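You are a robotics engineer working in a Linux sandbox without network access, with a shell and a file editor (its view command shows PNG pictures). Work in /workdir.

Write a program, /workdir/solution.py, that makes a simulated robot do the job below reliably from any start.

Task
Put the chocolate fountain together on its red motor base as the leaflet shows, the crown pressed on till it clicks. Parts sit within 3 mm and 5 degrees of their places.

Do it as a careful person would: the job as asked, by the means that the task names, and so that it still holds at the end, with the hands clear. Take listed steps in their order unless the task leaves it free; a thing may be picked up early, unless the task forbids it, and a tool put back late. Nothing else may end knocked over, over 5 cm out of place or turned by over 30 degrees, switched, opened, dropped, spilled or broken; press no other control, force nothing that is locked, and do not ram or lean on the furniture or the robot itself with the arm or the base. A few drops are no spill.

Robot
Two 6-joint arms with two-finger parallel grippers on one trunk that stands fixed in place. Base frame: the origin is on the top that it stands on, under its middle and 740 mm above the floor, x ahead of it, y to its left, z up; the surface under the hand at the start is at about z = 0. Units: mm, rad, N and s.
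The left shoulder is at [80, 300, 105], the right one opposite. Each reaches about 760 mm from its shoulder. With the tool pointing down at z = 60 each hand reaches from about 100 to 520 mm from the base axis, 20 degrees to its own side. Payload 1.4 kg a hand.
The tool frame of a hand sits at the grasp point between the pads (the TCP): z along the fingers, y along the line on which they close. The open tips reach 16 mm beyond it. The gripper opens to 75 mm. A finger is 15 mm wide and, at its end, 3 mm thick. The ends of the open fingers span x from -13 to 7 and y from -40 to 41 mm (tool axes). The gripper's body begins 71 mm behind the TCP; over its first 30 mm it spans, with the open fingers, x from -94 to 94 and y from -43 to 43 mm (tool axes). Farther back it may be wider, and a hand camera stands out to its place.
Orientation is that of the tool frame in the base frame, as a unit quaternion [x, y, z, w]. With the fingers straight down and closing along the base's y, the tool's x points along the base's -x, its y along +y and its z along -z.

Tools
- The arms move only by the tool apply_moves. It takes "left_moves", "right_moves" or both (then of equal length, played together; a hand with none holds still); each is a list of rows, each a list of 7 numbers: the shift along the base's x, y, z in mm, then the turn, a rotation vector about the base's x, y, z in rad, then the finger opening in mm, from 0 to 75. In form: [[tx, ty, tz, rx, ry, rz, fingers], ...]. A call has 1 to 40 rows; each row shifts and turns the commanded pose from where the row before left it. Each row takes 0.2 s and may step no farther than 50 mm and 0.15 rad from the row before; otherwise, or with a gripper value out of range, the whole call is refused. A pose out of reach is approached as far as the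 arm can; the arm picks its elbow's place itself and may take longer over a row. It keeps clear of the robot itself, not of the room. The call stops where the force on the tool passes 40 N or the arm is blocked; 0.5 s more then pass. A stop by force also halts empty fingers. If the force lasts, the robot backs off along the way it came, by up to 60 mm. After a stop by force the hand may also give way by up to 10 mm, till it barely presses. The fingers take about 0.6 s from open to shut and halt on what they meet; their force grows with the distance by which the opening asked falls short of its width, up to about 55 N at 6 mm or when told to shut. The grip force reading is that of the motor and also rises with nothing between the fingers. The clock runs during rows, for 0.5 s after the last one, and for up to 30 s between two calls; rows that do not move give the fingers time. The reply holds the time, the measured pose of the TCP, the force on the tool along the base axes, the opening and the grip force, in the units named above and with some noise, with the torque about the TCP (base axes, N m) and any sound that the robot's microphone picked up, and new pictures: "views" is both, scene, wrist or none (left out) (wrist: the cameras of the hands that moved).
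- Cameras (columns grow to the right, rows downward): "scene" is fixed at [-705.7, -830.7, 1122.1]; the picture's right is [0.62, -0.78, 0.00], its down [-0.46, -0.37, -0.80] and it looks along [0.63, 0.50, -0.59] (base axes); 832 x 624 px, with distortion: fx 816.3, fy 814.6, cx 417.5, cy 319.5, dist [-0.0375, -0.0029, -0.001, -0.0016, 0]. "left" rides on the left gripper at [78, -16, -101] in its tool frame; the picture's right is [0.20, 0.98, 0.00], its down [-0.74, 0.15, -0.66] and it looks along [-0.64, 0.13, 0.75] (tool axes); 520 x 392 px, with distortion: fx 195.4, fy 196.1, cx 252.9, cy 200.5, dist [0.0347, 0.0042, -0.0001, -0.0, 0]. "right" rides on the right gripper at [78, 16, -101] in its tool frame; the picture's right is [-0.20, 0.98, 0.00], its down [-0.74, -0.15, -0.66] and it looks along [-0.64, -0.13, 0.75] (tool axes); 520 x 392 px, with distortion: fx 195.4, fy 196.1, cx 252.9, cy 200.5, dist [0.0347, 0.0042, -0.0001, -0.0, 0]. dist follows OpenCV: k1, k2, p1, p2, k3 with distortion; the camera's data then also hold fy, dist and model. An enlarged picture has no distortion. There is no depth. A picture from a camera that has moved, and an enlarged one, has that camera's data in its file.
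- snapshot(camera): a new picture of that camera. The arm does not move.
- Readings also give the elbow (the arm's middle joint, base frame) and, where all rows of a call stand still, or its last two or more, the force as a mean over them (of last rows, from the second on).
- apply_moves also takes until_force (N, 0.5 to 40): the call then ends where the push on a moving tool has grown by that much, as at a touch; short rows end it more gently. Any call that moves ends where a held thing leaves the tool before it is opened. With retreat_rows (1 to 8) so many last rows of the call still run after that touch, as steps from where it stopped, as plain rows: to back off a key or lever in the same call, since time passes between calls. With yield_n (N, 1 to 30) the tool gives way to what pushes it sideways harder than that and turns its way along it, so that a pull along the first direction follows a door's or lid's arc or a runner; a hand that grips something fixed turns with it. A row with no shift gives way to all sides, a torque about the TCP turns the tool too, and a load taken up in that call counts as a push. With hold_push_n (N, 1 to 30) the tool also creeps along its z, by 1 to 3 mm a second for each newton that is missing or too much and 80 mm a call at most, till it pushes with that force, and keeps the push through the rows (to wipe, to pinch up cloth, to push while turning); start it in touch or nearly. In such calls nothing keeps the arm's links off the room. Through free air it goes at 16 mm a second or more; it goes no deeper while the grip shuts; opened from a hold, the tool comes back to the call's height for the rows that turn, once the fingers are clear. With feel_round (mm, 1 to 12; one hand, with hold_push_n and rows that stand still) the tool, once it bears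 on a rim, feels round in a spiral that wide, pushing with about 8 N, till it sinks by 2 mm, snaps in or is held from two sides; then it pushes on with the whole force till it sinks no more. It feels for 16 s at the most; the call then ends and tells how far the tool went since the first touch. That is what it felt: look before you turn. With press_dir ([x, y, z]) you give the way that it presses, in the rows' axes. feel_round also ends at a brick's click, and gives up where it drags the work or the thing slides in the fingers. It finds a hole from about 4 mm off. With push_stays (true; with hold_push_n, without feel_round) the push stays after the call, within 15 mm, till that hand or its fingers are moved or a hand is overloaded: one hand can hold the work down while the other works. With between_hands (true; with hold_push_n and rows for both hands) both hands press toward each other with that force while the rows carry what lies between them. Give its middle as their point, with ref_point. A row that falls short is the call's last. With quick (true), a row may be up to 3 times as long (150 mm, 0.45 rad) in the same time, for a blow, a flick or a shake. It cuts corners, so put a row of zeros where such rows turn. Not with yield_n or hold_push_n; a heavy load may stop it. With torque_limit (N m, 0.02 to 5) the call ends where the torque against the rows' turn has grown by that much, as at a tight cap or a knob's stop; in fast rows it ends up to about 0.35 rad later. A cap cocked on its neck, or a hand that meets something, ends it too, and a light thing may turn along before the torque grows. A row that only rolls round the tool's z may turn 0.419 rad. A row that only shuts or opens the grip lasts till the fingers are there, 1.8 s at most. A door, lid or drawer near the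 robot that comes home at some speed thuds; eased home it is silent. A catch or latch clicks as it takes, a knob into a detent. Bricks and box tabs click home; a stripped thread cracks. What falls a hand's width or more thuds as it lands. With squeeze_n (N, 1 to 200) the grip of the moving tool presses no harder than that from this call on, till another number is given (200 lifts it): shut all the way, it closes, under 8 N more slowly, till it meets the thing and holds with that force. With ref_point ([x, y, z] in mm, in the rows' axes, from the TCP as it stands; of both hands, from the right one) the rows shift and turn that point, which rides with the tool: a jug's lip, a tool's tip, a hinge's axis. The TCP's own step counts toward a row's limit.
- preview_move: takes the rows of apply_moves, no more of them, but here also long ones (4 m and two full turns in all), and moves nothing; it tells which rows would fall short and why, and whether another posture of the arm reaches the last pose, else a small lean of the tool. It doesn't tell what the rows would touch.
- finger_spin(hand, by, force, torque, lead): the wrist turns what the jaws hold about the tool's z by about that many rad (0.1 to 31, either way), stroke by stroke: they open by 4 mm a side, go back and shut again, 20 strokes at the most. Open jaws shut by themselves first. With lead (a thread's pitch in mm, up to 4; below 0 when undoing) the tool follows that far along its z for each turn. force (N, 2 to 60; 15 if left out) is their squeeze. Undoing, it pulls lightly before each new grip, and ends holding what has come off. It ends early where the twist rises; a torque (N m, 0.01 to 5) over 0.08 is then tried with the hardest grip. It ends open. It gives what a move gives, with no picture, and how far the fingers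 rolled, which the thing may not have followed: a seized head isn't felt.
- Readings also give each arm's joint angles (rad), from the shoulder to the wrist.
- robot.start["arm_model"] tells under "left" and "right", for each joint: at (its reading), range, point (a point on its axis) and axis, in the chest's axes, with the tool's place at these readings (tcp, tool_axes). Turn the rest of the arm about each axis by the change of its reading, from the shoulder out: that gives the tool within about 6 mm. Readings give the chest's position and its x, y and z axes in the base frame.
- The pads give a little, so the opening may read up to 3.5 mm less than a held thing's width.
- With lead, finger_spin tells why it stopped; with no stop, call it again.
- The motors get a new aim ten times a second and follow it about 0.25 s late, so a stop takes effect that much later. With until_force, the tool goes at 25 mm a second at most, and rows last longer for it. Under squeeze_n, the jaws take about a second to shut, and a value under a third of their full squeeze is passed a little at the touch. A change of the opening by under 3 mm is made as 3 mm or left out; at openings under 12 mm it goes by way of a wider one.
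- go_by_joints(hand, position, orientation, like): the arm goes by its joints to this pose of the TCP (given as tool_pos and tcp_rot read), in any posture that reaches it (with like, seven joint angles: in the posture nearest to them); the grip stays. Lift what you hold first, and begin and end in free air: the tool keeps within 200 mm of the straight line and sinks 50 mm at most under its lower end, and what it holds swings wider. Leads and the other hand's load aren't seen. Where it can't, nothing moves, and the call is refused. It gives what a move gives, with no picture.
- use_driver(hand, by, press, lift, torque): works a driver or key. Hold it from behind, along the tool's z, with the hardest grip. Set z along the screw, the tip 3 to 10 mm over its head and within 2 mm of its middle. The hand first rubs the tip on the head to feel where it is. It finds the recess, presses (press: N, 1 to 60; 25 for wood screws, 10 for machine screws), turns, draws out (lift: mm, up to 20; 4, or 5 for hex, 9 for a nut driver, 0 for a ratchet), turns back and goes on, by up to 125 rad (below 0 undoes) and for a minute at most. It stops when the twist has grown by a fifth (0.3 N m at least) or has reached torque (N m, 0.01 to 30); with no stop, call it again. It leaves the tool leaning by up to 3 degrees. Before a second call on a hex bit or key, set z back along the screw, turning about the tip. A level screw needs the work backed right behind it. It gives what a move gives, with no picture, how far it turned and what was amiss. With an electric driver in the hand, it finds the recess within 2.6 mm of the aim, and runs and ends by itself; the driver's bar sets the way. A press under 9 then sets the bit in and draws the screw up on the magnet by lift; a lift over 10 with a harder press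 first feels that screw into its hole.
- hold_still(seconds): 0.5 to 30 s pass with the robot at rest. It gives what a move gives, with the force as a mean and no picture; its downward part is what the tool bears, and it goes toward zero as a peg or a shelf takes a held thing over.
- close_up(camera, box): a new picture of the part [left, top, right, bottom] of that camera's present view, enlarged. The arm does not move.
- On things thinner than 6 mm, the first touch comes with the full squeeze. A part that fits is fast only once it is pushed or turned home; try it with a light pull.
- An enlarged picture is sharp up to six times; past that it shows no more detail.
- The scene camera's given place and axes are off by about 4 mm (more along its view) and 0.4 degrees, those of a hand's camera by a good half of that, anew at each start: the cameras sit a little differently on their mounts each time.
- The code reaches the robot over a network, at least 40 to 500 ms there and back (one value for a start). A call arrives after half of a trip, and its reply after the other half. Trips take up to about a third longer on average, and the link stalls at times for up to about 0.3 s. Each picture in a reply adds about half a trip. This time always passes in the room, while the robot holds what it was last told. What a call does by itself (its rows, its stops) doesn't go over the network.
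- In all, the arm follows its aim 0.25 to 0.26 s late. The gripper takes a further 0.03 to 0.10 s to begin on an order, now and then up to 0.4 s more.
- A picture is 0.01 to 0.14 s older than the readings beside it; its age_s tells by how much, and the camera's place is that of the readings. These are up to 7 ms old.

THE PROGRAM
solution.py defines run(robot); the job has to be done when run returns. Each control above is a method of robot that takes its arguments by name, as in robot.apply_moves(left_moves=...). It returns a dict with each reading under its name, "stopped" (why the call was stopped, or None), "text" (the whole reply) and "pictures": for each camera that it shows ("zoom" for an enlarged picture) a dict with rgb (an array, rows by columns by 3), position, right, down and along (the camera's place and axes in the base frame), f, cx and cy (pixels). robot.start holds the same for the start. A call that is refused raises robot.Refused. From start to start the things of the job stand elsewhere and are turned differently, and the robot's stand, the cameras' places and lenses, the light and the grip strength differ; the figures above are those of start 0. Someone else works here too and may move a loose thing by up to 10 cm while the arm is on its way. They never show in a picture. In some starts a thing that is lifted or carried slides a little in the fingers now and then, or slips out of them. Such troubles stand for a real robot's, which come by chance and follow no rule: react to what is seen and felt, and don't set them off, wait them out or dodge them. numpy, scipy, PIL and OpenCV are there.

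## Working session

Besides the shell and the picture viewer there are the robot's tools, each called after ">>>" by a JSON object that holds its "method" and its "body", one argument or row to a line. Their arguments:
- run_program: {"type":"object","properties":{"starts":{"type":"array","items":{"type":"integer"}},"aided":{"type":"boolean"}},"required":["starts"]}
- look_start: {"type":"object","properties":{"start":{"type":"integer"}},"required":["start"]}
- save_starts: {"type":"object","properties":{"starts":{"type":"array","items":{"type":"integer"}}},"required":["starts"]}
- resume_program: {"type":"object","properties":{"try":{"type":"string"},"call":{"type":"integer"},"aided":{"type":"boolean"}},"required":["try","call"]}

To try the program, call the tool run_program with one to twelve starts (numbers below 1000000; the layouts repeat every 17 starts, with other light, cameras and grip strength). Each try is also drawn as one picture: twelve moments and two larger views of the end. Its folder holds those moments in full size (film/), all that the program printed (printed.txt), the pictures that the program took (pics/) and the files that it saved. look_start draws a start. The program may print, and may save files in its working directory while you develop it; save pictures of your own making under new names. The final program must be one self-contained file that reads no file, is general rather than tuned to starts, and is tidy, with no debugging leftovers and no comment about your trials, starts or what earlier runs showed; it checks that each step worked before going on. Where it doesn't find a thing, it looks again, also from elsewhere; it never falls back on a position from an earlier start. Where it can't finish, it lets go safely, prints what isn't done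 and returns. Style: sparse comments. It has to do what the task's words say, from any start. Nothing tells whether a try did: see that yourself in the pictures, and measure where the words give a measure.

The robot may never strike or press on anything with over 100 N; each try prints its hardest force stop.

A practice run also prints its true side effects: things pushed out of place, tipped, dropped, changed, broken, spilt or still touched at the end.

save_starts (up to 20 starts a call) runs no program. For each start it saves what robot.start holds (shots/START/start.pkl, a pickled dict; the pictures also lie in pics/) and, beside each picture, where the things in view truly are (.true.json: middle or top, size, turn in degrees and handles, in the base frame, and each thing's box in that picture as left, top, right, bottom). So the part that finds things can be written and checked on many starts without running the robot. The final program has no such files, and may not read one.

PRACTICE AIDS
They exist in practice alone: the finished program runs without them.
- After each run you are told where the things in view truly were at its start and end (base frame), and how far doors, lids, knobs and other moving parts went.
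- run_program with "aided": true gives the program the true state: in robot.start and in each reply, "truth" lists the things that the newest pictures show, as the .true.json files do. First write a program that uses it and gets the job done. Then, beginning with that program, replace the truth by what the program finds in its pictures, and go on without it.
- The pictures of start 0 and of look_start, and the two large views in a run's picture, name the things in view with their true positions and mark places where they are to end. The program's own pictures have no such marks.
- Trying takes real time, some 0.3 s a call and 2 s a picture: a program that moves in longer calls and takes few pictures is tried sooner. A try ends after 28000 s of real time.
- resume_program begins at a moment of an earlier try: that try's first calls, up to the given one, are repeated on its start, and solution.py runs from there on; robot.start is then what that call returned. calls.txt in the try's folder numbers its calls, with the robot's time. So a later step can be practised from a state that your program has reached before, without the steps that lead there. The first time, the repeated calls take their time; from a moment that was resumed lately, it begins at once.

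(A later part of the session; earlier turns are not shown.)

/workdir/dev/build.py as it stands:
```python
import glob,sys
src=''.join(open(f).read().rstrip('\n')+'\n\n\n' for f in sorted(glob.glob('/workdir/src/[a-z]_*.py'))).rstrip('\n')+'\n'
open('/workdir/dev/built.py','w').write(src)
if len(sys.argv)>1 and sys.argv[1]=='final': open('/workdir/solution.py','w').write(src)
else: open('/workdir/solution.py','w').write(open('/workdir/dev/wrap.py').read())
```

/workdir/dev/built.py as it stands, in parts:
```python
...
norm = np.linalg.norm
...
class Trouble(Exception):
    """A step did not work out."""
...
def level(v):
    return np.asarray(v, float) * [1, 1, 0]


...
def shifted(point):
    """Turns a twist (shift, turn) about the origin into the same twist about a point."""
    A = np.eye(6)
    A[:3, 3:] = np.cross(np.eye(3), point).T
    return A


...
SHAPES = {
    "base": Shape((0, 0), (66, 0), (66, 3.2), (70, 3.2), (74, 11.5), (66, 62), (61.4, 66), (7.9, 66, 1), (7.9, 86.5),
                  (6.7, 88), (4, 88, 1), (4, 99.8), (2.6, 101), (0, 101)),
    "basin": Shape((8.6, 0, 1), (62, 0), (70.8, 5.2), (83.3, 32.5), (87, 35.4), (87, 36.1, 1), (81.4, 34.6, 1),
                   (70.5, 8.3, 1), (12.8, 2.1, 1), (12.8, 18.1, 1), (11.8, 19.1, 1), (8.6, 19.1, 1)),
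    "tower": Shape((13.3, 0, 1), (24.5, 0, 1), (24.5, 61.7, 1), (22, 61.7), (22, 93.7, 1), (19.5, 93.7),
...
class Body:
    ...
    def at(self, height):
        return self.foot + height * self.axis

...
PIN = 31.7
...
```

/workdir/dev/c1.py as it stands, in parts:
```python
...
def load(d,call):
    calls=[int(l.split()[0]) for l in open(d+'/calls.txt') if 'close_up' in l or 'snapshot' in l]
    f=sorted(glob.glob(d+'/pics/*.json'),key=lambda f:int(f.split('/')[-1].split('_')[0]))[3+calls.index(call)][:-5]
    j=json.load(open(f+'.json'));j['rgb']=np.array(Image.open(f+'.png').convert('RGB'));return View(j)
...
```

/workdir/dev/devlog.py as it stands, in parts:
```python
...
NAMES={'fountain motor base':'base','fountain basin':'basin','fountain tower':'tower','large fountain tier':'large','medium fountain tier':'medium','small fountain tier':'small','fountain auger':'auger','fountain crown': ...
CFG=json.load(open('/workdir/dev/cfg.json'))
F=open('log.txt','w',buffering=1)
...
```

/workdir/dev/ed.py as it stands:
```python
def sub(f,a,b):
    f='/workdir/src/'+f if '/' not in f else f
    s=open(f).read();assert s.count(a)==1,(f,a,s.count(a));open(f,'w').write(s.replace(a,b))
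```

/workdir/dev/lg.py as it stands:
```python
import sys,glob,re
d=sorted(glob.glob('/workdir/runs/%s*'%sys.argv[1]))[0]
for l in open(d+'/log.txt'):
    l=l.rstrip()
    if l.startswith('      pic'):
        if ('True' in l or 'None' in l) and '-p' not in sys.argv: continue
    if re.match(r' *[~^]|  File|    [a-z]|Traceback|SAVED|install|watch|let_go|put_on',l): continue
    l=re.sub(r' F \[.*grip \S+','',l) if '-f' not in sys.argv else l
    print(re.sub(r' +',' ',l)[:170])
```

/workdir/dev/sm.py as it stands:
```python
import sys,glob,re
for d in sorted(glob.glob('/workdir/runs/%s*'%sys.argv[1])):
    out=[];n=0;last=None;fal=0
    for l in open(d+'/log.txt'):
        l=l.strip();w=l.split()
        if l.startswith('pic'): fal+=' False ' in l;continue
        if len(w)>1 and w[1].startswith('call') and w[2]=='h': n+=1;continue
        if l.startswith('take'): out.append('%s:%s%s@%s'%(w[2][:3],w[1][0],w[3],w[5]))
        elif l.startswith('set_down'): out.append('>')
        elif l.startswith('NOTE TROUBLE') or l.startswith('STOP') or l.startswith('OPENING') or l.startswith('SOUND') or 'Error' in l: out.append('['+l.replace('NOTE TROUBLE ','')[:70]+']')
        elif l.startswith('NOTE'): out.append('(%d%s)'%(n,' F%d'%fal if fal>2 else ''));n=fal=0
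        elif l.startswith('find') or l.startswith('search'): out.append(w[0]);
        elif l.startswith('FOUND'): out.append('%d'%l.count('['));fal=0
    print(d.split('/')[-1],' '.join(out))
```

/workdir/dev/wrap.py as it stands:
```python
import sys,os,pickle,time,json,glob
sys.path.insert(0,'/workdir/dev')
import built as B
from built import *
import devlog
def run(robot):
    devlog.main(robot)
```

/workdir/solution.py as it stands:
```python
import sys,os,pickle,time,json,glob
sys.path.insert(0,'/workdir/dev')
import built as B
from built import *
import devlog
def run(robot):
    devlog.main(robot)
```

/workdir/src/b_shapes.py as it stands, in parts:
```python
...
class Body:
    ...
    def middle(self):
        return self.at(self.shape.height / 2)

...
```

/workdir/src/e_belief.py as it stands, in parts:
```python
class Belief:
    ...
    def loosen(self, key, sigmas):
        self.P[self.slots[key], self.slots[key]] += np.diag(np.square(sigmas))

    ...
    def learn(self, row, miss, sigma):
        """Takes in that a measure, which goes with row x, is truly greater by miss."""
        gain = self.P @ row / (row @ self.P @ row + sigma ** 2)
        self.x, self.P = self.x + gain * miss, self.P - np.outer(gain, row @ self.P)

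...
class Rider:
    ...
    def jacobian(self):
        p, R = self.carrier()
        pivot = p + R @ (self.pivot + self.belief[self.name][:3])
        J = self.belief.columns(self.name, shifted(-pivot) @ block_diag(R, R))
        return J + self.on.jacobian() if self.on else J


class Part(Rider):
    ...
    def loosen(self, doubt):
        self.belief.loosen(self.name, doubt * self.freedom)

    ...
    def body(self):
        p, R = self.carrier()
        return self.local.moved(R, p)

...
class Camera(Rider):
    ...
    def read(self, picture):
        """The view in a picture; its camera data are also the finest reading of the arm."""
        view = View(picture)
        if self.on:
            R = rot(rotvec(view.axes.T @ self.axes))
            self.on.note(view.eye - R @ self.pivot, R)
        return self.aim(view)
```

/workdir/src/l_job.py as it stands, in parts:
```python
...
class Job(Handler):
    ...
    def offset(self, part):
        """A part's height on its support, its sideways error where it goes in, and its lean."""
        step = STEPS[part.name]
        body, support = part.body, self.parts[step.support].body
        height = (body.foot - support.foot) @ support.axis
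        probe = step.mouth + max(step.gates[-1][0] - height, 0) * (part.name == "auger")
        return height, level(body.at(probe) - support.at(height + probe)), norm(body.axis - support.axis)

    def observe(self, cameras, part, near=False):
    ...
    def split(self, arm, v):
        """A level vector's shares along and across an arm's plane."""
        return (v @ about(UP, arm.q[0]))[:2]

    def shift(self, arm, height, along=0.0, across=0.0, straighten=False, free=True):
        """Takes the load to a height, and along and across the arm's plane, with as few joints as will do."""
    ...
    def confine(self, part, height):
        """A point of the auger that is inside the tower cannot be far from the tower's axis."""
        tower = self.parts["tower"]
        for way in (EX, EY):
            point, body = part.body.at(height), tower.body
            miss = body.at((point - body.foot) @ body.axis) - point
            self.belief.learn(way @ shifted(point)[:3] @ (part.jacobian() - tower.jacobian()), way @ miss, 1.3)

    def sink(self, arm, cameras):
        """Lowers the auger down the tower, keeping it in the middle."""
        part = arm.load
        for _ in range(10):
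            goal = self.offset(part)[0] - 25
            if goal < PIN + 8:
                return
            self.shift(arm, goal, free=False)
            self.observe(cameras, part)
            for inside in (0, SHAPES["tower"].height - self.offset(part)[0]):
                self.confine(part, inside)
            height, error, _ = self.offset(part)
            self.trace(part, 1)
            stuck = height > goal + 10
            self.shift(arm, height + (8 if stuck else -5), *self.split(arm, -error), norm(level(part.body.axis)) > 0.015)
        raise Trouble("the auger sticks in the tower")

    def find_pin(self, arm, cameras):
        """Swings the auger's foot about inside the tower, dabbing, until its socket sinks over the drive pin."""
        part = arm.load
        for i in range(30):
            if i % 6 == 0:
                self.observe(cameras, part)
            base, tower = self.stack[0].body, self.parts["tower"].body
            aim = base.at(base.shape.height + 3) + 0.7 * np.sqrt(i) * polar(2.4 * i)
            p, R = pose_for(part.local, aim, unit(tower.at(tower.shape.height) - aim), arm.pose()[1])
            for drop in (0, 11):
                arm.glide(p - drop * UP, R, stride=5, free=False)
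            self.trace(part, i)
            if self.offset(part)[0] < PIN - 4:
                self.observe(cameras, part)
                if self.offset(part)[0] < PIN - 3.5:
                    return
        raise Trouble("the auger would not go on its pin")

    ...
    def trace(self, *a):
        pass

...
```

```bash
cd /workdir; python dev/lg.py 042_start11 | cut -c1-110 | tail -70
```

```text
take left auger 90 call 333 t421
set_down left auger call 345 t438
take right auger 90 call 363 t471
 auger call384 h 163.0 err [-1.1 1.4] lean 0.3 -> 154.0 [230.0, 391.0] 2
 auger call387 h 155.6 err [ 1.4 -0.4] lean 0.4 -> 154.0 [223.0, 383.0] 2
 auger call390 h 157.4 err [-0.5 -0.4] lean 0.5 -> 154.0 [224.0, 385.0] 2
 auger call391 h 155.7 err [ 2.6 -0.1] lean 1.5 -> -154.0 [222.0, 383.0] 2
 auger call394 h 153.9 err [-2.2 0.6] lean 0.1 -> 154.0 [223.0, 384.0] 2
 auger call395 h 154.7 err [ 0.2 -0.1] lean 1.1 -> -154.0 [222.0, 384.0] 2
 auger call398 h 158.4 err [-0.5 -0.8] lean 0.4 -> 154.0 [227.0, 388.0] 2
 auger call399 h 154.4 err [ 3.7 -1.1] lean 1.4 -> -154.0 [222.0, 384.0] 2
 auger call402 h 154.0 err [-2.1 0.3] lean 0.3 -> 154.0 [224.0, 385.0] 2
 auger call405 h 157.0 err [-1.9 0.9] lean 0.2 -> 154.0 [226.0, 386.0] 2
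 auger call408 h 159.6 err [0.8 0.2] lean 0.8 -> 154.0 [228.0, 389.0] 2
 auger call411 h 155.6 err [-2.6 1.6] lean 0.3 -> 154.0 [224.0, 385.0] 2
 auger call412 h 154.3 err [0.1 0.5] lean 1.1 -> -154.0 [223.0, 384.0] 2
 auger call415 h 157.1 err [0.8 0.1] lean 0.5 -> 154.0 [226.0, 387.0] 2
 auger call418 h 153.5 err [-0.2 0. ] lean 0.3 -> 154.0 [224.0, 385.0] 3
 auger call421 h 155.3 err [-0.9 -1.5] lean 0.5 -> 154.0 [225.0, 386.0] 3
 auger call422 h 153.5 err [ 1.6 -1.3] lean 1.0 -> -154.0 [222.0, 383.0] 3
 auger call425 h 157.0 err [-0.3 -1. ] lean 0.5 -> 154.0 [226.0, 387.0] 2
 auger call426 h 154.1 err [ 2.2 -1.8] lean 0.9 -> -154.0 [222.0, 383.0] 3
 auger call429 h 156.3 err [ 0.3 -0.9] lean 0.5 -> 154.0 [225.0, 386.0] 3
 auger call432 h 158.1 err [-0.3 0.1] lean 0.2 -> 154.0 [226.0, 387.0] 3
 auger call435 h 157.8 err [0.6 6.1] lean 0.2 -> 154.0 [226.0, 387.0] 3
 auger call438 h 157.7 err [0.7 5.8] lean 0.3 -> 154.0 [226.0, 387.0] 3
 auger call441 h 154.9 err [-0.3 5.9] lean 0.6 -> 154.0 [224.0, 385.0] 3
 auger call444 h 155.8 err [-0.1 2. ] lean 0.3 -> 154.0 [224.0, 385.0] 3
 auger call447 h 155.4 err [-0.6 1.8] lean 0.2 -> 154.0 [224.0, 385.0] 3
 auger call450 h 159.1 err [2. 2.4] lean 0.6 -> 154.0 [228.0, 389.0] 3
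 auger call451 h 153.6 err [6.2 2.2] lean 1.4 -> -154.0 [222.0, 384.0] 3
 auger call454 h 154.8 err [-1.4 2.8] lean 0.3 -> 154.0 [224.0, 385.0] 3
 auger call457 h 155.4 err [-2.6 0.9] lean 0.8 -> 154.0 [225.0, 386.0] 3
 auger call460 h 158.2 err [-0.1 -4.7] lean 0.8 -> 154.0 [228.0, 389.0] 3
 auger call461 h 146.9 err [ 0.4 -5.1] lean 0.6 -> -154.0 [215.0, 376.0] 3
 auger call464 h 141.3 err [ 1.3 -4.3] lean 0.7 -> -154.0 [210.0, 371.0] 3
 auger call469 h 119.4 err [ 2.1 -3.8] lean 0.9 -> 1.0 [185.0, 346.0] 3
 auger call473 h 88.3 err [ 0.3 -1.8] lean 0.6 -> 1.0 [155.0, 315.0] 2
 auger call477 h 59.2 err [ 1.1 -2.2] lean 1.0 -> 1.0 [125.0, 286.0] 2
 auger call482 h 33.9 err [ 0.4 -1.8] lean 1.7 -> 0.0 [101.0, 262.0] 2
 auger call484 h 33.8 err [0.4 0.7] lean 1.8 -> 1.0 [101.0, 262.0] 2
 auger call486 h 33.7 err [1.3 1.1] lean 1.5 -> 2.0 [101.0, 262.0] 1
 auger call488 h 34.0 err [0.6 0.7] lean 2.4 -> 3.0 [101.0, 262.0] 2
 auger call490 h 34.0 err [1.1 0.1] lean 1.4 -> 4.0 [101.0, 262.0] 2
 auger call492 h 33.6 err [1.5 0.1] lean 1.8 -> 5.0 [101.0, 261.0] 1
 auger call496 h 34.2 err [1. 0.6] lean 2.4 -> 6.0 [101.0, 262.0] 2
 auger call498 h 34.0 err [2. 1.2] lean 1.1 -> 7.0 [101.0, 261.0] 2
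 auger call500 h 33.0 err [0.3 0.1] lean 2.3 -> 8.0 [100.0, 260.0] 1
 auger call502 h 34.2 err [1. 1.1] lean 2.0 -> 9.0 [101.0, 262.0] 2
 auger call504 h 33.9 err [1.7 1.2] lean 1.1 -> 10.0 [101.0, 261.0] 1
 auger call506 h 34.3 err [1. 1.8] lean 2.9 -> 11.0 [101.0, 262.0] 2
 auger call510 h 33.8 err [ 1.6 -0. ] lean 1.1 -> 12.0 [101.0, 262.0] 1
 auger call512 h 34.1 err [0.9 0.7] lean 2.3 -> 13.0 [101.0, 261.0] 1
 auger call514 h 33.8 err [ 1.2 -1.1] lean 2.5 -> 14.0 [101.0, 262.0] 2
 auger call516 h 33.8 err [ 1.1 -1. ] lean 0.8 -> 15.0 [101.0, 261.0] 1
 auger call518 h 34.2 err [0.3 1.2] lean 2.9 -> 16.0 [101.0, 262.0] 2
 auger call520 h 33.9 err [1.4 0.1] lean 1.5 -> 17.0 [101.0, 262.0] 2
 auger call524 h 33.9 err [1.8 0.5] lean 1.8 -> 18.0 [101.0, 261.0] 1
 auger call526 h 33.8 err [0.5 0.6] lean 2.9 -> 19.0 [101.0, 262.0] 2
 auger call528 h 34.2 err [1.4 0.8] lean 0.7 -> 20.0 [101.0, 261.0] 1
 auger call530 h 33.7 err [ 0.6 -0.6] lean 2.8 -> 21.0 [101.0, 261.0] 1
 auger call532 h 34.4 err [ 1. -2.] lean 2.4 -> 22.0 [101.0, 262.0] 2
 auger call534 h 29.2 err [1.5 0.2] lean 1.1 -> 23.0 [96.0, 257.0] 1
 auger call538 h 26.1 err [-0.5 -0.7] lean 2.1 -> 24.0 [93.0, 253.0] 1
 auger call541 h 21.2 err [ 2.4 -1.5] lean 0.9 -> 0.0 [88.0, 248.0] 1
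NOTE auger [0.48, 0.25] call 547
 auger call547 h 21.0 err [3. 3.1] lean 1.6 -> -1.0 [88.0, 248.0] 0
```

```bash
cd /workdir/dev; python - <<'E'
from ed import sub
import re
s=open('../src/l_job.py').read()
a=s.index('    def sink(self');b=s.index('    def find_pin')
s=s[:a]+'''    def sink(self, arm, cameras):
        """Lowers the auger down the tower, keeping it in the middle."""
        part, goal = arm.load, np.inf
        for _ in range(10):
            for inside in (0, SHAPES["tower"].height - self.offset(part)[0]):
                self.confine(part, inside)
            height, error, _ = self.offset(part)
            self.trace(part, 1)
            if height < PIN + 33:
                return
            stuck = height > goal + 10
            self.shift(arm, height + (8 if stuck else -5), *self.split(arm, -error), norm(level(part.body.axis)) > 0.015)
            goal = max(self.offset(part)[0] - 25, PIN + 8)
            self.shift(arm, goal, free=False)
            self.observe(cameras, part)
        raise Trouble("the auger sticks in the tower")

'''+s[b:]
open('../src/l_job.py','w').write(s)
sub('l_job.py','''            miss = body.at((point - body.foot) @ body.axis) - point
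            self.belief.learn(way @ shifted(point)[:3] @ (part.jacobian() - tower.jacobian()), way @ miss, 1.3)
''','''            miss = way @ (body.at((point - body.foot) @ body.axis) - point)
            part.loosen(max(abs(miss) - 2, 0))
            self.belief.learn(way @ shifted(point)[:3] @ (part.jacobian() - tower.jacobian()), miss, 1.3)
''')
import json
c=json.load(open('cfg_std.json'));c.update(resume='041_start11/state_auger.pkl',last='auger')
json.dump(c,open('cfg.json','w'))
E
cd ..; python dev/build.py
```

```text
(no output)
```

>>> {"method": "resume_program", "body": {
  "try": "041_start11",
  "call": 333,
  "aided": true
}}

```text
start 11: the program ran to its end; ended at 743 s after 89 calls; force stops 0; side effects: none; picture: runs/043_start11/film.png
truly, at the start (base frame, mm): fountain motor base middle [229.0, 237.0, 51.0], turned -37.0 degrees; fountain basin middle [157.0, 478.0, 19.0], turned -122.0 degrees; fountain tower middle [417.0, 96.0, 77.0], turned -101.0 degrees; large fountain tier middle [249.0, 49.0, 17.0], turned -93.0 degrees; medium fountain tier middle [436.0, -14.0, 17.0], turned 64.0 degrees; small fountain tier middle [561.0, -205.0, 17.0], turned 123.0 degrees; fountain auger middle [374.0, 497.0, 11.0], turned 20.0 degrees; fountain crown middle [407.0, 190.0, 10.0], turned -117.0 degrees; black filter foam middle [425.0, -285.0, 45.0], turned -90.0 degrees; blue filter foam middle [425.0, -375.0, 45.0], turned -90.0 degrees; filter grid middle [285.0, -311.0, 50.0], turned -90.0 degrees; filter grid middle [285.0, -266.0, 50.0], turned -90.0 degrees; filter impeller middle [285.0, -359.0, 27.0], turned -90.0 degrees; drip stand middle [285.0, -315.0, 13.0], turned -90.0 degrees; carbon cartridge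 middle [425.0, -460.0, 45.0], turned -90.0 degrees; chocolate fountain leaflet middle [633.0, 234.0, 133.0], turned -89.0 degrees
truly, at the end (base frame, mm): fountain basin middle [228.0, 236.0, 85.0], turned 148.0 degrees; fountain tower middle [228.0, 237.0, 146.0], turned -78.0 degrees; large fountain tier middle [228.0, 237.0, 130.0], turned -83.0 degrees; medium fountain tier middle [229.0, 237.0, 162.0], turned 82.0 degrees; small fountain tier middle [228.0, 238.0, 192.0], turned 124.0 degrees; fountain auger middle [228.0, 236.0, 168.0], turned 88.0 degrees; fountain crown middle [407.0, 190.0, 10.0], turned -117.0 degrees; filter case middle [285.0, -540.0, 60.0], turned -90.0 degrees; filter impeller middle [285.0, -359.0, 27.0], turned -90.0 degrees; filter grid middle [285.0, -311.0, 50.0], turned -90.0 degrees; carbon cartridge middle [425.0, -460.0, 45.0], turned -90.0 degrees; blue filter foam middle [425.0, -375.0, 45.0], turned -90.0 degrees; filter grid middle [285.0, -266.0, 50.0], turned -90.0 degrees; drip stand middle [285.0, -315.0, 13.0], turned -90.0 degrees; black filter foam middle [425.0, -285.0, 45.0], turned -90.0 degrees; filter lid middle [425.0, -655.0, 28.0], turned -90.0 degrees
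DONE
```

```bash
cd /workdir; python dev/lg.py 043_start11 | cut -c1-110 | tail -70
```

```text
take left auger 90 call 333 t2
set_down left auger call 345 t19
take right auger 90 call 363 t53
 auger call384 h 161.8 err [-1.3 3.2] lean 0.2 -> 154.0 [229.0, 389.0] 1
 auger call387 h 156.5 err [-0. 0.] lean 0.1 -> 154.0 [223.0, 384.0] 1
 auger call388 h 146.9 err [ 0.5 -0.1] lean 0.3 -> -154.0 [213.0, 373.0] 1
 auger call391 h 141.1 err [1.8 0.4] lean 0.3 -> -154.0 [207.0, 367.0] 1
 auger call393 h 143.9 err [ 1.8 -0.3] lean 0.5 -> 1.0 [207.0, 367.0] 1
 auger call397 h 109.2 err [-0.1 0.1] lean 0.3 -> 1.0 [173.0, 333.0] 0
 auger call401 h 78.6 err [ 1.1 -0.3] lean 0.1 -> 1.0 [145.0, 305.0] 1
 auger call405 h 48.3 err [ 0.9 -0.6] lean 0.2 -> 1.0 [117.0, 277.0] 1
 auger call409 h 31.3 err [ 0.1 -0.3] lean 0.9 -> 0.0 [100.0, 260.0] 1
 auger call411 h 26.2 err [ 0.3 -0.1] lean 0.6 -> 1.0 [95.0, 255.0] 1
 auger call414 h 20.6 err [ 0.7 -3.2] lean 0.5 -> 0.0 [89.0, 250.0] 1
NOTE auger [0.45, 0.17] call 420
 pic45 call420 scene auger False 0.27 n34 s4 [-1.4 -1.4 2.8] | 0.51 n20 s1 [-2.4 -3.9 -0.3]
 auger call420 h 21.2 err [3. 4.4] lean 1.9 -> -1.0 [88.0, 248.0] 0
```

```bash
cd /workdir; cp dev/cfg_std.json dev/cfg.json; python dev/build.py
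```

```text
(no output)
```

>>> {"method": "run_program", "body": {
  "starts": [34,35,36,37,38,39,40,41,44,50],
  "aided": true
}}

```text
start 34: the program ran to its end; ended at 841 s after 256 calls; force stops 0; side effects: none; picture: runs/044_start34/film.png
truly, at the start (base frame, mm): fountain motor base middle [421.0, 123.0, 51.0], turned 3.0 degrees; fountain basin middle [263.0, 355.0, 19.0], turned 56.0 degrees; fountain tower middle [249.0, 188.0, 77.0], turned 126.0 degrees; large fountain tier middle [222.0, -20.0, 17.0], turned 34.0 degrees; medium fountain tier middle [294.0, -258.0, 17.0], turned 140.0 degrees; small fountain tier middle [371.0, -41.0, 17.0], turned 116.0 degrees; fountain auger middle [477.0, 298.0, 11.0], turned 7.0 degrees; fountain crown middle [577.0, -210.0, 10.0], turned 4.0 degrees; black filter foam middle [425.0, -385.0, 45.0], turned -90.0 degrees; filter grid middle [285.0, -366.0, 50.0], turned -90.0 degrees; filter grid middle [285.0, -411.0, 50.0], turned -90.0 degrees; drip stand middle [285.0, -415.0, 13.0], turned -90.0 degrees; blue filter foam middle [425.0, -475.0, 45.0], turned -90.0 degrees; filter impeller middle [285.0, -459.0, 27.0], turned -90.0 degrees; chocolate fountain leaflet middle [624.0, 145.0, 133.0], turned -91.0 degrees; carbon cartridge middle [425.0, -560.0, 45.0], turned -90.0 degrees
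truly, at the end (base frame, mm): fountain motor base middle [421.0, 123.0, 51.0], turned 3.0 degrees; fountain basin middle [263.0, 355.0, 19.0], turned 56.0 degrees; fountain tower middle [249.0, 188.0, 77.0], turned 126.0 degrees; large fountain tier middle [222.0, -20.0, 17.0], turned 34.0 degrees; medium fountain tier middle [294.0, -258.0, 17.0], turned 140.0 degrees; small fountain tier middle [371.0, -41.0, 17.0], turned 116.0 degrees; fountain auger middle [477.0, 298.0, 11.0], turned 7.0 degrees; fountain crown middle [577.0, -210.0, 10.0], turned 4.0 degrees; filter grid middle [285.0, -411.0, 50.0], turned -90.0 degrees; filter grid middle [285.0, -366.0, 50.0], turned -90.0 degrees; filter impeller middle [285.0, -459.0, 27.0], turned -90.0 degrees; drip stand middle [285.0, -415.0, 13.0], turned -90.0 degrees; blue filter foam middle [425.0, -475.0, 45.0], turned -90.0 degrees; black filter foam middle [425.0, -385.0, 45.0], turned -90.0 degrees; carbon cartridge middle [425.0, -560.0, 45.0], turned -90.0 degrees; filter case middle [285.0, -640.0, 60.0], turned -90.0 degrees
FAILED Trouble('the basin is nowhere to be seen')

start 35: the program ran to its end; ended at 1094 s after 715 calls; force stops 0; side effects: none; picture: runs/044_start35/film.png
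truly, at the start (base frame, mm): fountain motor base middle [306.0, 423.0, 51.0], turned -97.0 degrees; fountain basin middle [188.0, 643.0, 19.0], turned 29.0 degrees; fountain tower middle [466.0, 373.0, 77.0], turned 22.0 degrees; large fountain tier middle [359.0, 217.0, 17.0], turned -101.0 degrees; medium fountain tier middle [90.0, 121.0, 17.0], turned -155.0 degrees; small fountain tier middle [338.0, 84.0, 17.0], turned 72.0 degrees; fountain auger middle [387.0, 683.0, 11.0], turned -36.0 degrees; fountain crown middle [464.0, 252.0, 10.0], turned 89.0 degrees; carbon cartridge middle [425.0, -260.0, 45.0], turned -90.0 degrees; blue filter foam middle [425.0, -175.0, 45.0], turned -90.0 degrees; filter case middle [285.0, -340.0, 60.0], turned -90.0 degrees; filter lid middle [425.0, -455.0, 28.0], turned -90.0 degrees; filter impeller middle [285.0, -159.0, 27.0], turned -90.0 degrees; black filter foam middle [425.0, -85.0, 45.0], turned -90.0 degrees; filter grid middle [285.0, -111.0, 50.0], turned -90.0 degrees; aquarium filter leaflet middle [631.0, -340.0, 133.0], turned -90.0 degrees
truly, at the end (base frame, mm): fountain motor base middle [306.0, 423.0, 51.0], turned -97.0 degrees; fountain basin middle [307.0, 423.0, 85.0], turned -22.0 degrees; fountain tower middle [307.0, 422.0, 146.0], turned 55.0 degrees; large fountain tier middle [307.0, 422.0, 130.0], turned -70.0 degrees; medium fountain tier middle [307.0, 422.0, 162.0], turned -97.0 degrees; small fountain tier middle [307.0, 423.0, 192.0], turned 132.0 degrees; fountain auger middle [306.0, 423.0, 168.0], turned 39.0 degrees; fountain crown middle [307.0, 422.0, 224.0], turned 119.0 degrees; filter case middle [285.0, -340.0, 60.0], turned -90.0 degrees; filter lid middle [425.0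, -455.0, 28.0], turned -90.0 degrees; carbon cartridge middle [425.0, -260.0, 45.0], turned -90.0 degrees; filter impeller middle [285.0, -159.0, 27.0], turned -90.0 degrees; blue filter foam middle [425.0, -175.0, 45.0], turned -90.0 degrees; filter grid middle [285.0, -111.0, 50.0], turned -90.0 degrees; aquarium filter leaflet middle [631.0, -340.0, 133.0], turned -90.0 degrees
DONE

start 36: the program did not end by itself; ended at 126 s after 35 calls; force stops 0; side effects: none; picture: runs/044_start36/film.png
truly, at the start (base frame, mm): fountain motor base middle [387.0, 240.0, 51.0], turned -108.0 degrees; fountain basin middle [218.0, 485.0, 19.0], turned 122.0 degrees; fountain tower middle [334.0, 63.0, 77.0], turned 170.0 degrees; large fountain tier middle [198.0, 61.0, 17.0], turned 104.0 degrees; medium fountain tier middle [218.0, -104.0, 17.0], turned -7.0 degrees; small fountain tier middle [440.0, 49.0, 17.0], turned 155.0 degrees; fountain auger middle [454.0, 460.0, 11.0], turned 15.0 degrees; fountain crown middle [332.0, -148.0, 10.0], turned 56.0 degrees; black filter foam middle [425.0, -285.0, 45.0], turned -90.0 degrees; blue filter foam middle [425.0, -375.0, 45.0], turned -90.0 degrees; filter grid middle [285.0, -311.0, 50.0], turned -90.0 degrees; filter grid middle [285.0, -266.0, 50.0], turned -90.0 degrees; filter impeller middle [285.0, -359.0, 27.0], turned -90.0 degrees; drip stand middle [285.0, -315.0, 13.0], turned -90.0 degrees; carbon cartridge middle [425.0, -460.0, 45.0], turned -90.0 degrees; chocolate fountain leaflet middle [628.0, 273.0, 133.0], turned -87.0 degrees
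truly, at the end (base frame, mm): fountain motor base middle [387.0, 240.0, 51.0], turned -108.0 degrees; fountain basin middle [218.0, 485.0, 19.0], turned 122.0 degrees; fountain tower middle [334.0, 63.0, 77.0], turned 170.0 degrees; large fountain tier middle [198.0, 61.0, 17.0], turned 104.0 degrees; medium fountain tier middle [218.0, -104.0, 17.0], turned -7.0 degrees; small fountain tier middle [440.0, 49.0, 17.0], turned 155.0 degrees; fountain auger middle [454.0, 460.0, 11.0], turned 15.0 degrees; fountain crown middle [332.0, -148.0, 10.0], turned 56.0 degrees; filter grid middle [285.0, -266.0, 50.0], turned -90.0 degrees; filter grid middle [285.0, -311.0, 50.0], turned -90.0 degrees; drip stand middle [285.0, -315.0, 13.0], turned -90.0 degrees; filter impeller middle [285.0, -359.0, 27.0], turned -90.0 degrees; black filter foam middle [425.0, -285.0, 45.0], turned -90.0 degrees

start 37: the program did not end by itself; ended at 92 s after 36 calls; force stops 0; side effects: cf basin is still touched; picture: runs/044_start37/film.png
truly, at the start (base frame, mm): fountain motor base middle [211.0, 12.0, 51.0], turned 1.0 degrees; fountain basin middle [227.0, 270.0, 19.0], turned -90.0 degrees; fountain tower middle [413.0, -91.0, 77.0], turned -48.0 degrees; large fountain tier middle [159.0, -162.0, 17.0], turned -151.0 degrees; medium fountain tier middle [291.0, -350.0, 17.0], turned 37.0 degrees; small fountain tier middle [507.0, -297.0, 17.0], turned -107.0 degrees; fountain auger middle [441.0, 290.0, 11.0], turned -11.0 degrees; fountain crown middle [408.0, -361.0, 10.0], turned -14.0 degrees; black filter foam middle [425.0, -485.0, 45.0], turned -90.0 degrees; filter grid middle [285.0, -466.0, 50.0], turned -90.0 degrees; drip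 stand middle [285.0, -515.0, 13.0], turned -90.0 degrees; blue filter foam middle [425.0, -575.0, 45.0], turned -90.0 degrees; filter impeller middle [285.0, -559.0, 27.0], turned -90.0 degrees; chocolate fountain leaflet middle [622.0, 50.0, 133.0], turned -86.0 degrees; carbon cartridge middle [425.0, -660.0, 45.0], turned -90.0 degrees
truly, at the end (base frame, mm): fountain motor base middle [211.0, 12.0, 51.0], turned 1.0 degrees; fountain basin middle [213.0, 13.0, 136.0], turned 180.0 degrees; fountain tower middle [413.0, -91.0, 77.0], turned -48.0 degrees; large fountain tier middle [159.0, -162.0, 17.0], turned -151.0 degrees; medium fountain tier middle [291.0, -350.0, 17.0], turned 37.0 degrees; small fountain tier middle [507.0, -297.0, 17.0], turned -107.0 degrees; fountain auger middle [441.0, 290.0, 11.0], turned -11.0 degrees; fountain crown middle [408.0, -361.0, 10.0], turned -14.0 degrees; filter grid middle [285.0, -466.0, 50.0], turned -90.0 degrees; filter grid middle [285.0, -511.0, 50.0], turned -90.0 degrees; filter impeller middle [285.0, -559.0, 27.0], turned -90.0 degrees; drip stand middle [285.0, -515.0, 13.0], turned -90.0 degrees; black filter foam middle [425.0, -485.0, 45.0], turned -90.0 degrees; blue filter foam middle [425.0, -575.0, 45.0], turned -90.0 degrees; carbon cartridge middle [425.0, -660.0, 45.0], turned -90.0 degrees; chocolate fountain leaflet middle [622.0, 50.0, 133.0], turned -86.0 degrees

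start 38: the program did not end by itself; ended at 209 s after 60 calls; force stops 0; side effects: cf basin is still touched; picture: runs/044_start38/film.png
truly, at the start (base frame, mm): fountain motor base middle [275.0, 188.0, 51.0], turned 153.0 degrees; fountain basin middle [326.0, 415.0, 19.0], turned -5.0 degrees; fountain tower middle [434.0, 88.0, 77.0], turned -167.0 degrees; large fountain tier middle [239.0, -90.0, 17.0], turned -128.0 degrees; medium fountain tier middle [281.0, -264.0, 17.0], turned -144.0 degrees; small fountain tier middle [510.0, -248.0, 17.0], turned -8.0 degrees; fountain auger middle [457.0, 321.0, 11.0], turned 0.0 degrees; fountain crown middle [396.0, -87.0, 10.0], turned 130.0 degrees; black filter foam middle [425.0, -385.0, 45.0], turned -90.0 degrees; filter grid middle [285.0, -366.0, 50.0], turned -90.0 degrees; filter grid middle [285.0, -411.0, 50.0], turned -90.0 degrees; drip stand middle [285.0, -415.0, 13.0], turned -90.0 degrees; blue filter foam middle [425.0, -475.0, 45.0], turned -90.0 degrees; filter impeller middle [285.0, -459.0, 27.0], turned -90.0 degrees; chocolate fountain leaflet middle [596.0, 136.0, 133.0], turned -94.0 degrees; carbon cartridge middle [425.0, -560.0, 45.0], turned -90.0 degrees
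truly, at the end (base frame, mm): fountain motor base middle [275.0, 188.0, 51.0], turned 153.0 degrees; fountain basin middle [278.0, 188.0, 142.0], turned -74.0 degrees; fountain tower middle [434.0, 88.0, 77.0], turned -167.0 degrees; large fountain tier middle [239.0, -90.0, 17.0], turned -128.0 degrees; medium fountain tier middle [281.0, -264.0, 17.0], turned -144.0 degrees; fountain auger middle [457.0, 321.0, 11.0], turned 0.0 degrees; fountain crown middle [396.0, -87.0, 10.0], turned 130.0 degrees; filter grid middle [285.0, -411.0, 50.0], turned -90.0 degrees; filter grid middle [285.0, -366.0, 50.0], turned -90.0 degrees; drip stand middle [285.0, -415.0, 13.0], turned -90.0 degrees; blue filter foam middle [425.0, -475.0, 45.0], turned -90.0 degrees; black filter foam middle [425.0, -385.0, 45.0], turned -90.0 degrees; carbon cartridge middle [425.0, -560.0, 45.0], turned -90.0 degrees; chocolate fountain leaflet middle [596.0, 136.0, 133.0], turned -94.0 degrees; filter case middle [285.0, -640.0, 60.0], turned -90.0 degrees; filter lid middle [425.0, -755.0, 28.0], turned -90.0 degrees

start 39: the program did not end by itself; ended at 133 s after 41 calls; force stops 0; side effects: cf basin is still touched; picture: runs/044_start39/film.png
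truly, at the start (base frame, mm): fountain motor base middle [297.0, 206.0, 51.0], turned -19.0 degrees; fountain basin middle [306.0, 479.0, 19.0], turned -27.0 degrees; fountain tower middle [422.0, 65.0, 77.0], turned 73.0 degrees; large fountain tier middle [234.0, 14.0, 17.0], turned 58.0 degrees; medium fountain tier middle [200.0, -166.0, 17.0], turned 164.0 degrees; small fountain tier middle [487.0, -64.0, 17.0], turned -21.0 degrees; fountain auger middle [464.0, 394.0, 11.0], turned -11.0 degrees; fountain crown middle [477.0, 146.0, 10.0], turned 0.0 degrees; black filter foam middle [425.0, -285.0, 45.0], turned -90.0 degrees; blue filter foam middle [425.0, -375.0, 45.0], turned -90.0 degrees; filter grid middle [285.0, -311.0, 50.0], turned -90.0 degrees; filter grid middle [285.0, -266.0, 50.0], turned -90.0 degrees; filter impeller middle [285.0, -359.0, 27.0], turned -90.0 degrees; drip stand middle [285.0, -315.0, 13.0], turned -90.0 degrees; carbon cartridge middle [425.0, -460.0, 45.0], turned -90.0 degrees; chocolate fountain leaflet middle [633.0, 261.0, 133.0], turned -90.0 degrees
truly, at the end (base frame, mm): fountain motor base middle [297.0, 206.0, 51.0], turned -19.0 degrees; fountain basin middle [293.0, 206.0, 139.0], turned -77.0 degrees; fountain tower middle [422.0, 65.0, 77.0], turned 73.0 degrees; large fountain tier middle [234.0, 14.0, 17.0], turned 58.0 degrees; medium fountain tier middle [200.0, -166.0, 17.0], turned 164.0 degrees; small fountain tier middle [487.0, -64.0, 17.0], turned -21.0 degrees; fountain auger middle [464.0, 394.0, 11.0], turned -11.0 degrees; fountain crown middle [477.0, 146.0, 10.0], turned 0.0 degrees; filter case middle [285.0, -540.0, 60.0], turned -90.0 degrees; filter impeller middle [285.0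, -359.0, 27.0], turned -90.0 degrees; filter grid middle [285.0, -311.0, 50.0], turned -90.0 degrees; carbon cartridge middle [425.0, -460.0, 45.0], turned -90.0 degrees; filter grid middle [285.0, -266.0, 50.0], turned -90.0 degrees; blue filter foam middle [425.0, -375.0, 45.0], turned -90.0 degrees; drip stand middle [285.0, -315.0, 13.0], turned -90.0 degrees; chocolate fountain leaflet middle [633.0, 261.0, 133.0], turned -90.0 degrees

start 40: the program did not end by itself; ended at 105 s after 34 calls; force stops 0; side effects: cf basin is still touched; picture: runs/044_start40/film.png
truly, at the start (base frame, mm): fountain motor base middle [320.0, 220.0, 51.0], turned -90.0 degrees; fountain basin middle [296.0, 444.0, 19.0], turned 92.0 degrees; fountain tower middle [456.0, 123.0, 77.0], turned -121.0 degrees; large fountain tier middle [106.0, 137.0, 17.0], turned 159.0 degrees; medium fountain tier middle [213.0, -97.0, 17.0], turned -169.0 degrees; small fountain tier middle [453.0, -23.0, 17.0], turned -135.0 degrees; fountain auger middle [489.0, 395.0, 11.0], turned 3.0 degrees; fountain crown middle [287.0, 15.0, 10.0], turned -1.0 degrees; black filter foam middle [425.0, -285.0, 45.0], turned -90.0 degrees; blue filter foam middle [425.0, -375.0, 45.0], turned -90.0 degrees; filter grid middle [285.0, -311.0, 50.0], turned -90.0 degrees; filter grid middle [285.0, -266.0, 50.0], turned -90.0 degrees; filter impeller middle [285.0, -359.0, 27.0], turned -90.0 degrees; drip stand middle [285.0, -315.0, 13.0], turned -90.0 degrees; carbon cartridge middle [425.0, -460.0, 45.0], turned -90.0 degrees; chocolate fountain leaflet middle [633.0, 257.0, 133.0], turned -88.0 degrees
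truly, at the end (base frame, mm): fountain motor base middle [320.0, 220.0, 51.0], turned -90.0 degrees; fountain basin middle [318.0, 221.0, 140.0], turned 34.0 degrees; fountain tower middle [456.0, 123.0, 77.0], turned -121.0 degrees; large fountain tier middle [106.0, 137.0, 17.0], turned 159.0 degrees; medium fountain tier middle [213.0, -97.0, 17.0], turned -169.0 degrees; small fountain tier middle [453.0, -23.0, 17.0], turned -135.0 degrees; fountain auger middle [489.0, 395.0, 11.0], turned 3.0 degrees; fountain crown middle [287.0, 15.0, 10.0], turned -1.0 degrees; filter impeller middle [285.0, -359.0, 27.0], turned -90.0 degrees; filter grid middle [285.0, -311.0, 50.0], turned -90.0 degrees; filter case middle [285.0, -540.0, 60.0], turned -90.0 degrees; carbon cartridge middle [425.0, -460.0, 45.0], turned -90.0 degrees; filter grid middle [285.0, -266.0, 50.0], turned -90.0 degrees; chocolate fountain leaflet middle [633.0, 257.0, 133.0], turned -88.0 degrees; blue filter foam middle [425.0, -375.0, 45.0], turned -90.0 degrees; drip stand middle [285.0, -315.0, 13.0], turned -90.0 degrees

start 41: the program ran to its end; ended at 1514 s after 662 calls; force stops 0; side effects: none; picture: runs/044_start41/film.png
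truly, at the start (base frame, mm): fountain motor base middle [320.0, -100.0, 51.0], turned -92.0 degrees; fountain basin middle [220.0, 108.0, 19.0], turned 25.0 degrees; fountain tower middle [302.0, -410.0, 77.0], turned -2.0 degrees; large fountain tier middle [377.0, -266.0, 17.0], turned 7.0 degrees; medium fountain tier middle [216.0, -299.0, 17.0], turned -5.0 degrees; small fountain tier middle [561.0, -336.0, 17.0], turned -58.0 degrees; fountain auger middle [455.0, 131.0, 11.0], turned 1.0 degrees; fountain crown middle [467.0, -135.0, 10.0], turned 13.0 degrees; filter grid middle [285.0, -566.0, 50.0], turned -90.0 degrees; black filter foam middle [425.0, -585.0, 45.0], turned -90.0 degrees; chocolate fountain leaflet middle [618.0, -23.0, 133.0], turned -87.0 degrees; drip stand middle [285.0, -615.0, 13.0], turned -90.0 degrees; blue filter foam middle [425.0, -675.0, 45.0], turned -90.0 degrees
truly, at the end (base frame, mm): fountain motor base middle [324.0, -105.0, 51.0], turned -98.0 degrees; fountain basin middle [324.0, -106.0, 85.0], turned -18.0 degrees; fountain tower middle [325.0, -106.0, 146.0], turned 51.0 degrees; large fountain tier middle [326.0, -106.0, 130.0], turned -13.0 degrees; medium fountain tier middle [325.0, -106.0, 162.0], turned 15.0 degrees; small fountain tier middle [325.0, -106.0, 192.0], turned -28.0 degrees; fountain auger middle [324.0, -106.0, 168.0], turned -53.0 degrees; fountain crown middle [325.0, -106.0, 224.0], turned -38.0 degrees; filter grid middle [285.0, -566.0, 50.0], turned -90.0 degrees; filter grid middle [285.0, -611.0, 50.0], turned -90.0 degrees; drip stand middle [285.0, -615.0, 13.0], turned -90.0 degrees; filter impeller middle [285.0, -659.0, 27.0], turned -90.0 degrees; black filter foam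 middle [425.0, -585.0, 45.0], turned -90.0 degrees; blue filter foam middle [425.0, -675.0, 45.0], turned -90.0 degrees; carbon cartridge middle [425.0, -760.0, 45.0], turned -90.0 degrees
DONE

start 44: the program did not end by itself; ended at 114 s after 39 calls; force stops 0; side effects: cf basin is still touched; picture: runs/044_start44/film.png
truly, at the start (base frame, mm): fountain motor base middle [209.0, 227.0, 51.0], turned -77.0 degrees; fountain basin middle [243.0, 477.0, 19.0], turned -93.0 degrees; fountain tower middle [175.0, -124.0, 77.0], turned -3.0 degrees; large fountain tier middle [428.0, 160.0, 17.0], turned 7.0 degrees; medium fountain tier middle [292.0, -92.0, 17.0], turned 94.0 degrees; small fountain tier middle [478.0, -29.0, 17.0], turned 109.0 degrees; fountain auger middle [392.0, 364.0, 11.0], turned -2.0 degrees; fountain crown middle [438.0, -179.0, 10.0], turned 62.0 degrees; black filter foam middle [425.0, -285.0, 45.0], turned -90.0 degrees; blue filter foam middle [425.0, -375.0, 45.0], turned -90.0 degrees; filter grid middle [285.0, -311.0, 50.0], turned -90.0 degrees; filter grid middle [285.0, -266.0, 50.0], turned -90.0 degrees; filter impeller middle [285.0, -359.0, 27.0], turned -90.0 degrees; drip stand middle [285.0, -315.0, 13.0], turned -90.0 degrees; carbon cartridge middle [425.0, -460.0, 45.0], turned -90.0 degrees; chocolate fountain leaflet middle [636.0, 291.0, 133.0], turned -89.0 degrees
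truly, at the end (base frame, mm): fountain motor base middle [209.0, 227.0, 51.0], turned -77.0 degrees; fountain basin middle [208.0, 224.0, 141.0], turned -129.0 degrees; fountain tower middle [175.0, -124.0, 77.0], turned -3.0 degrees; large fountain tier middle [428.0, 160.0, 17.0], turned 7.0 degrees; medium fountain tier middle [292.0, -92.0, 17.0], turned 94.0 degrees; small fountain tier middle [478.0, -29.0, 17.0], turned 109.0 degrees; fountain auger middle [392.0, 364.0, 11.0], turned -2.0 degrees; fountain crown middle [438.0, -179.0, 10.0], turned 62.0 degrees; filter grid middle [285.0, -311.0, 50.0], turned -90.0 degrees; filter impeller middle [285.0, -359.0, 27.0], turned -90.0 degrees; filter case middle [285.0, -540.0, 60.0], turned -90.0 degrees; carbon cartridge middle [425.0, -460.0, 45.0], turned -90.0 degrees; filter grid middle [285.0, -266.0, 50.0], turned -90.0 degrees; blue filter foam middle [425.0, -375.0, 45.0], turned -90.0 degrees; drip stand middle [285.0, -315.0, 13.0], turned -90.0 degrees; black filter foam middle [425.0, -285.0, 45.0], turned -90.0 degrees

start 50: the program did not end by itself; ended at 99 s after 34 calls; force stops 0; side effects: cf basin is still touched; picture: runs/044_start50/film.png
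truly, at the start (base frame, mm): fountain motor base middle [231.0, -104.0, 51.0], turned 81.0 degrees; fountain basin middle [168.0, 133.0, 19.0], turned -74.0 degrees; fountain tower middle [370.0, -102.0, 77.0], turned -176.0 degrees; large fountain tier middle [196.0, -287.0, 17.0], turned -104.0 degrees; medium fountain tier middle [436.0, -472.0, 17.0], turned 149.0 degrees; small fountain tier middle [349.0, -258.0, 17.0], turned -59.0 degrees; fountain auger middle [362.0, 125.0, 11.0], turned 3.0 degrees; fountain crown middle [242.0, -422.0, 10.0], turned -1.0 degrees; chocolate fountain leaflet middle [580.0, -129.0, 133.0], turned -92.0 degrees; black filter foam middle [375.0, -635.0, 45.0], turned -90.0 degrees; filter grid middle [235.0, -616.0, 50.0], turned -90.0 degrees; filter grid middle [235.0, -661.0, 50.0], turned -90.0 degrees; drip stand middle [235.0, -665.0, 13.0], turned -90.0 degrees; blue filter foam middle [375.0, -725.0, 45.0], turned -90.0 degrees
truly, at the end (base frame, mm): fountain motor base middle [231.0, -104.0, 51.0], turned 81.0 degrees; fountain basin middle [228.0, -107.0, 140.0], turned -104.0 degrees; fountain tower middle [370.0, -102.0, 77.0], turned -176.0 degrees; large fountain tier middle [196.0, -287.0, 17.0], turned -104.0 degrees; medium fountain tier middle [436.0, -472.0, 17.0], turned 149.0 degrees; small fountain tier middle [349.0, -258.0, 17.0], turned -59.0 degrees; fountain auger middle [362.0, 125.0, 11.0], turned 3.0 degrees; fountain crown middle [242.0, -422.0, 10.0], turned -1.0 degrees; chocolate fountain leaflet middle [580.0, -129.0, 133.0], turned -92.0 degrees
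```

```bash
cd /workdir; python dev/sm.py 044 | cut -c1-700; for s in 36 37 38 50; do echo "== $s"; tail -4 runs/044_start$s/log.txt | cut -c1-200; tail -3 runs/044_start$s/calls.txt | cut -c1-200; cat runs/044_start$s/printed.txt | tail -5; ls -la --time-style=full-iso runs/044_start$s | head -8; done; free -m; df -h /workdir /tmp; nproc; ps aux --sort=-%cpu | head -5
```

```text
044_start34 find 7 search find [the basin is nowhere to be seen call 88] search find [the basin is nowhere to be seen call 130] search find [the basin is nowhere to be seen call 172] search find [the basin is nowhere to be seen call 214] search find [the basin is nowhere to be seen call 256]
044_start35 find 8 bas:l30@46 (6) tow:l42@101 [the tower would not go on call 217] (30) (13) lar:l48@289 (11) med:l35@356 (10) sma:l42@417 (13) aug:l-70@495 > aug:l80@531 (26) cro:l42@650 [SOUND 703 snap] (13)
044_start36 find
044_start37 find 8 bas:l20@22
044_start38 find 8 bas:l30@47
044_start39 find 8 bas:l30@21
044_start40 find 8 bas:l30@21
044_start41 find 8 bas:r30@21 (5) tow:r42@72 [the tower went past the fountain call 142] (11 F7) search (0) find tow:r70@163 [the tower is not where it should be call 166] search (0 F5) find tow:r110@199 [the tower is not where it should be call 202] search (0 F13) find [no hand can get at the tower call 231] search (0 F20) lar:r48@241 (13) med:l48@318 (8) sma:r42@380 (14) aug:l90@460 (17) cro:r35@540 > cro:r42@569 [SOUND 652 snap] (21)
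044_start44 find 8 bas:l30@22
044_start50 find 8 bas:r30@21
== 36
      pic14 call31 left basin* True 0.76 n534 s4 [-0.6 -2.2  0.9]
      pic14 call31 left basin True 0.81 n468 s2 [-0.3 -0.7  0.9]
      pic14 call31 left auger True 0.55 n67 s1 [ 0.2  0.3 -0.8]
      pic15 call33 left basin True 0.80 n405 s5 [ 0.3 -2.   0.7]
33 115.3 s snapshot
34 118.7 s apply_moves
35 125.9 s apply_moves
total 1748
drwxr-xr-x   5 agent agent    4096 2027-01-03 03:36:25.534444313 +0000 .
drwxr-xr-x 102 agent agent    4096 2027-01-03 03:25:20.874412538 +0000 ..
-rw-r--r--   1 agent agent     720 1970-01-01 00:00:00.000000000 +0000 calls.txt
drwxr-xr-x   2 agent agent    4096 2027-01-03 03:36:25.206444297 +0000 film
-rw-r--r--   1 agent agent 1751473 1970-01-01 00:00:00.000000000 +0000 film.png
-rw-r--r--   1 agent agent    4648 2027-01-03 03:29:52.330425515 +0000 log.txt
drwxr-xr-x   2 agent agent    4096 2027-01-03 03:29:52.238167591 +0000 pics
== 37
      pic13 call28 left basin True 0.86 n1127 s1 [-0.5  0.5  0.1]
      pic14 call30 left basin True 0.84 n1036 s0 [-0.1 -0.2  0.1]
      pic15 call34 left basin True 0.85 n984 s0 [-0.4  0.1  1. ]
put_on left call 34 t125
34 81.0 s close_up
35 90.6 s apply_moves
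36 91.7 s apply_moves
total 17428
drwxr-xr-x   5 agent agent     4096 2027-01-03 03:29:14.622423712 +0000 .
drwxr-xr-x 102 agent agent     4096 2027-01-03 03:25:20.874412538 +0000 ..
-rw-r--r--   1 agent agent      735 1970-01-01 00:00:00.000000000 +0000 calls.txt
drwxr-xr-x   2 agent agent     4096 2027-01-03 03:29:14.406423702 +0000 film
-rw-r--r--   1 agent agent  1611348 1970-01-01 00:00:00.000000000 +0000 film.png
-rw-r--r--   1 agent agent     3857 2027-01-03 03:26:45.570969955 +0000 log.txt
drwxr-xr-x   2 agent agent     4096 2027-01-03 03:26:44.724210503 +0000 pics
== 38
      pic23 call53 left basin True 0.75 n1209 s1 [-0.1 -0.3  0.7]
      pic24 call55 left basin True 0.69 n1133 s1 [ 0.1 -0.1  0.3]
      pic25 call59 left basin True 0.68 n1104 s0 [-0.  -0.8  0.1]
put_on left call 59 t757
58 201.7 s apply_moves
59 202.1 s close_up
60 208.6 s apply_moves
total 17360
drwxr-xr-x   5 agent agent     4096 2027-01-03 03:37:43.678448048 +0000 .
drwxr-xr-x 102 agent agent     4096 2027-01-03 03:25:20.874412538 +0000 ..
-rw-r--r--   1 agent agent     1262 1970-01-01 00:00:00.000000000 +0000 calls.txt
drwxr-xr-x   2 agent agent     4096 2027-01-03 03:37:43.666448048 +0000 film
-rw-r--r--   1 agent agent  1482839 1970-01-01 00:00:00.000000000 +0000 film.png
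-rw-r--r--   1 agent agent     7513 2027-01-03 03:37:17.795500522 +0000 log.txt
drwxr-xr-x   2 agent agent     4096 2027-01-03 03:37:17.526446798 +0000 pics
== 50
      pic11 call27 right basin True 0.80 n1239 s1 [ 0.3 -0.1 -0.6]
      pic12 call29 right basin True 0.79 n1127 s1 [ 0.2  0.3 -0.4]
      pic13 call33 right basin True 0.75 n1103 s4 [-2.  -3.2 -1.2]
put_on right call 33 t270
32 93.3 s apply_moves
33 93.5 s close_up
34 98.6 s apply_moves
total 17464
drwxr-xr-x   5 agent agent     4096 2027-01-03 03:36:40.226445015 +0000 .
drwxr-xr-x 102 agent agent     4096 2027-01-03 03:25:20.874412538 +0000 ..
-rw-r--r--   1 agent agent      694 1970-01-01 00:00:00.000000000 +0000 calls.txt
drwxr-xr-x   2 agent agent     4096 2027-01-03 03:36:40.042445006 +0000 film
-rw-r--r--   1 agent agent  1605499 1970-01-01 00:00:00.000000000 +0000 film.png
-rw-r--r--   1 agent agent     3694 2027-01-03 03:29:52.937753313 +0000 log.txt
drwxr-xr-x   2 agent agent     4096 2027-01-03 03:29:52.298567421 +0000 pics
               total        used        free      shared  buff/cache   available
Mem:            3984         322        3728          13         115        3662
Swap:              0           0           0
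Filesystem      Size  Used Avail Use% Mounted on
/dev/vda        252G   12G   70G  15% /
/dev/vda        252G   12G   70G  15% /
2
USER       PID %CPU %MEM    VSZ   RSS TTY      STAT START   TIME COMMAND
root         1  0.2  0.3  66388 13956 ?        S<Ll Jan02   3:11 /process_api --firecracker-init --addr 0.0.0.0:2024 --max-ws-buffer-size 32768 --block-local-connections --log-vsock-port 5002 --control-vsock-port 5001 --listen-vsock-port 2024 --tcp-readiness-only --auth-required
root     15493  0.2  0.0      0     0 ?        I    03:36   0:08 [kdamond.0]
root        51  0.1  0.0      0     0 ?        S    Jan02   1:25 [kswapd0]
```

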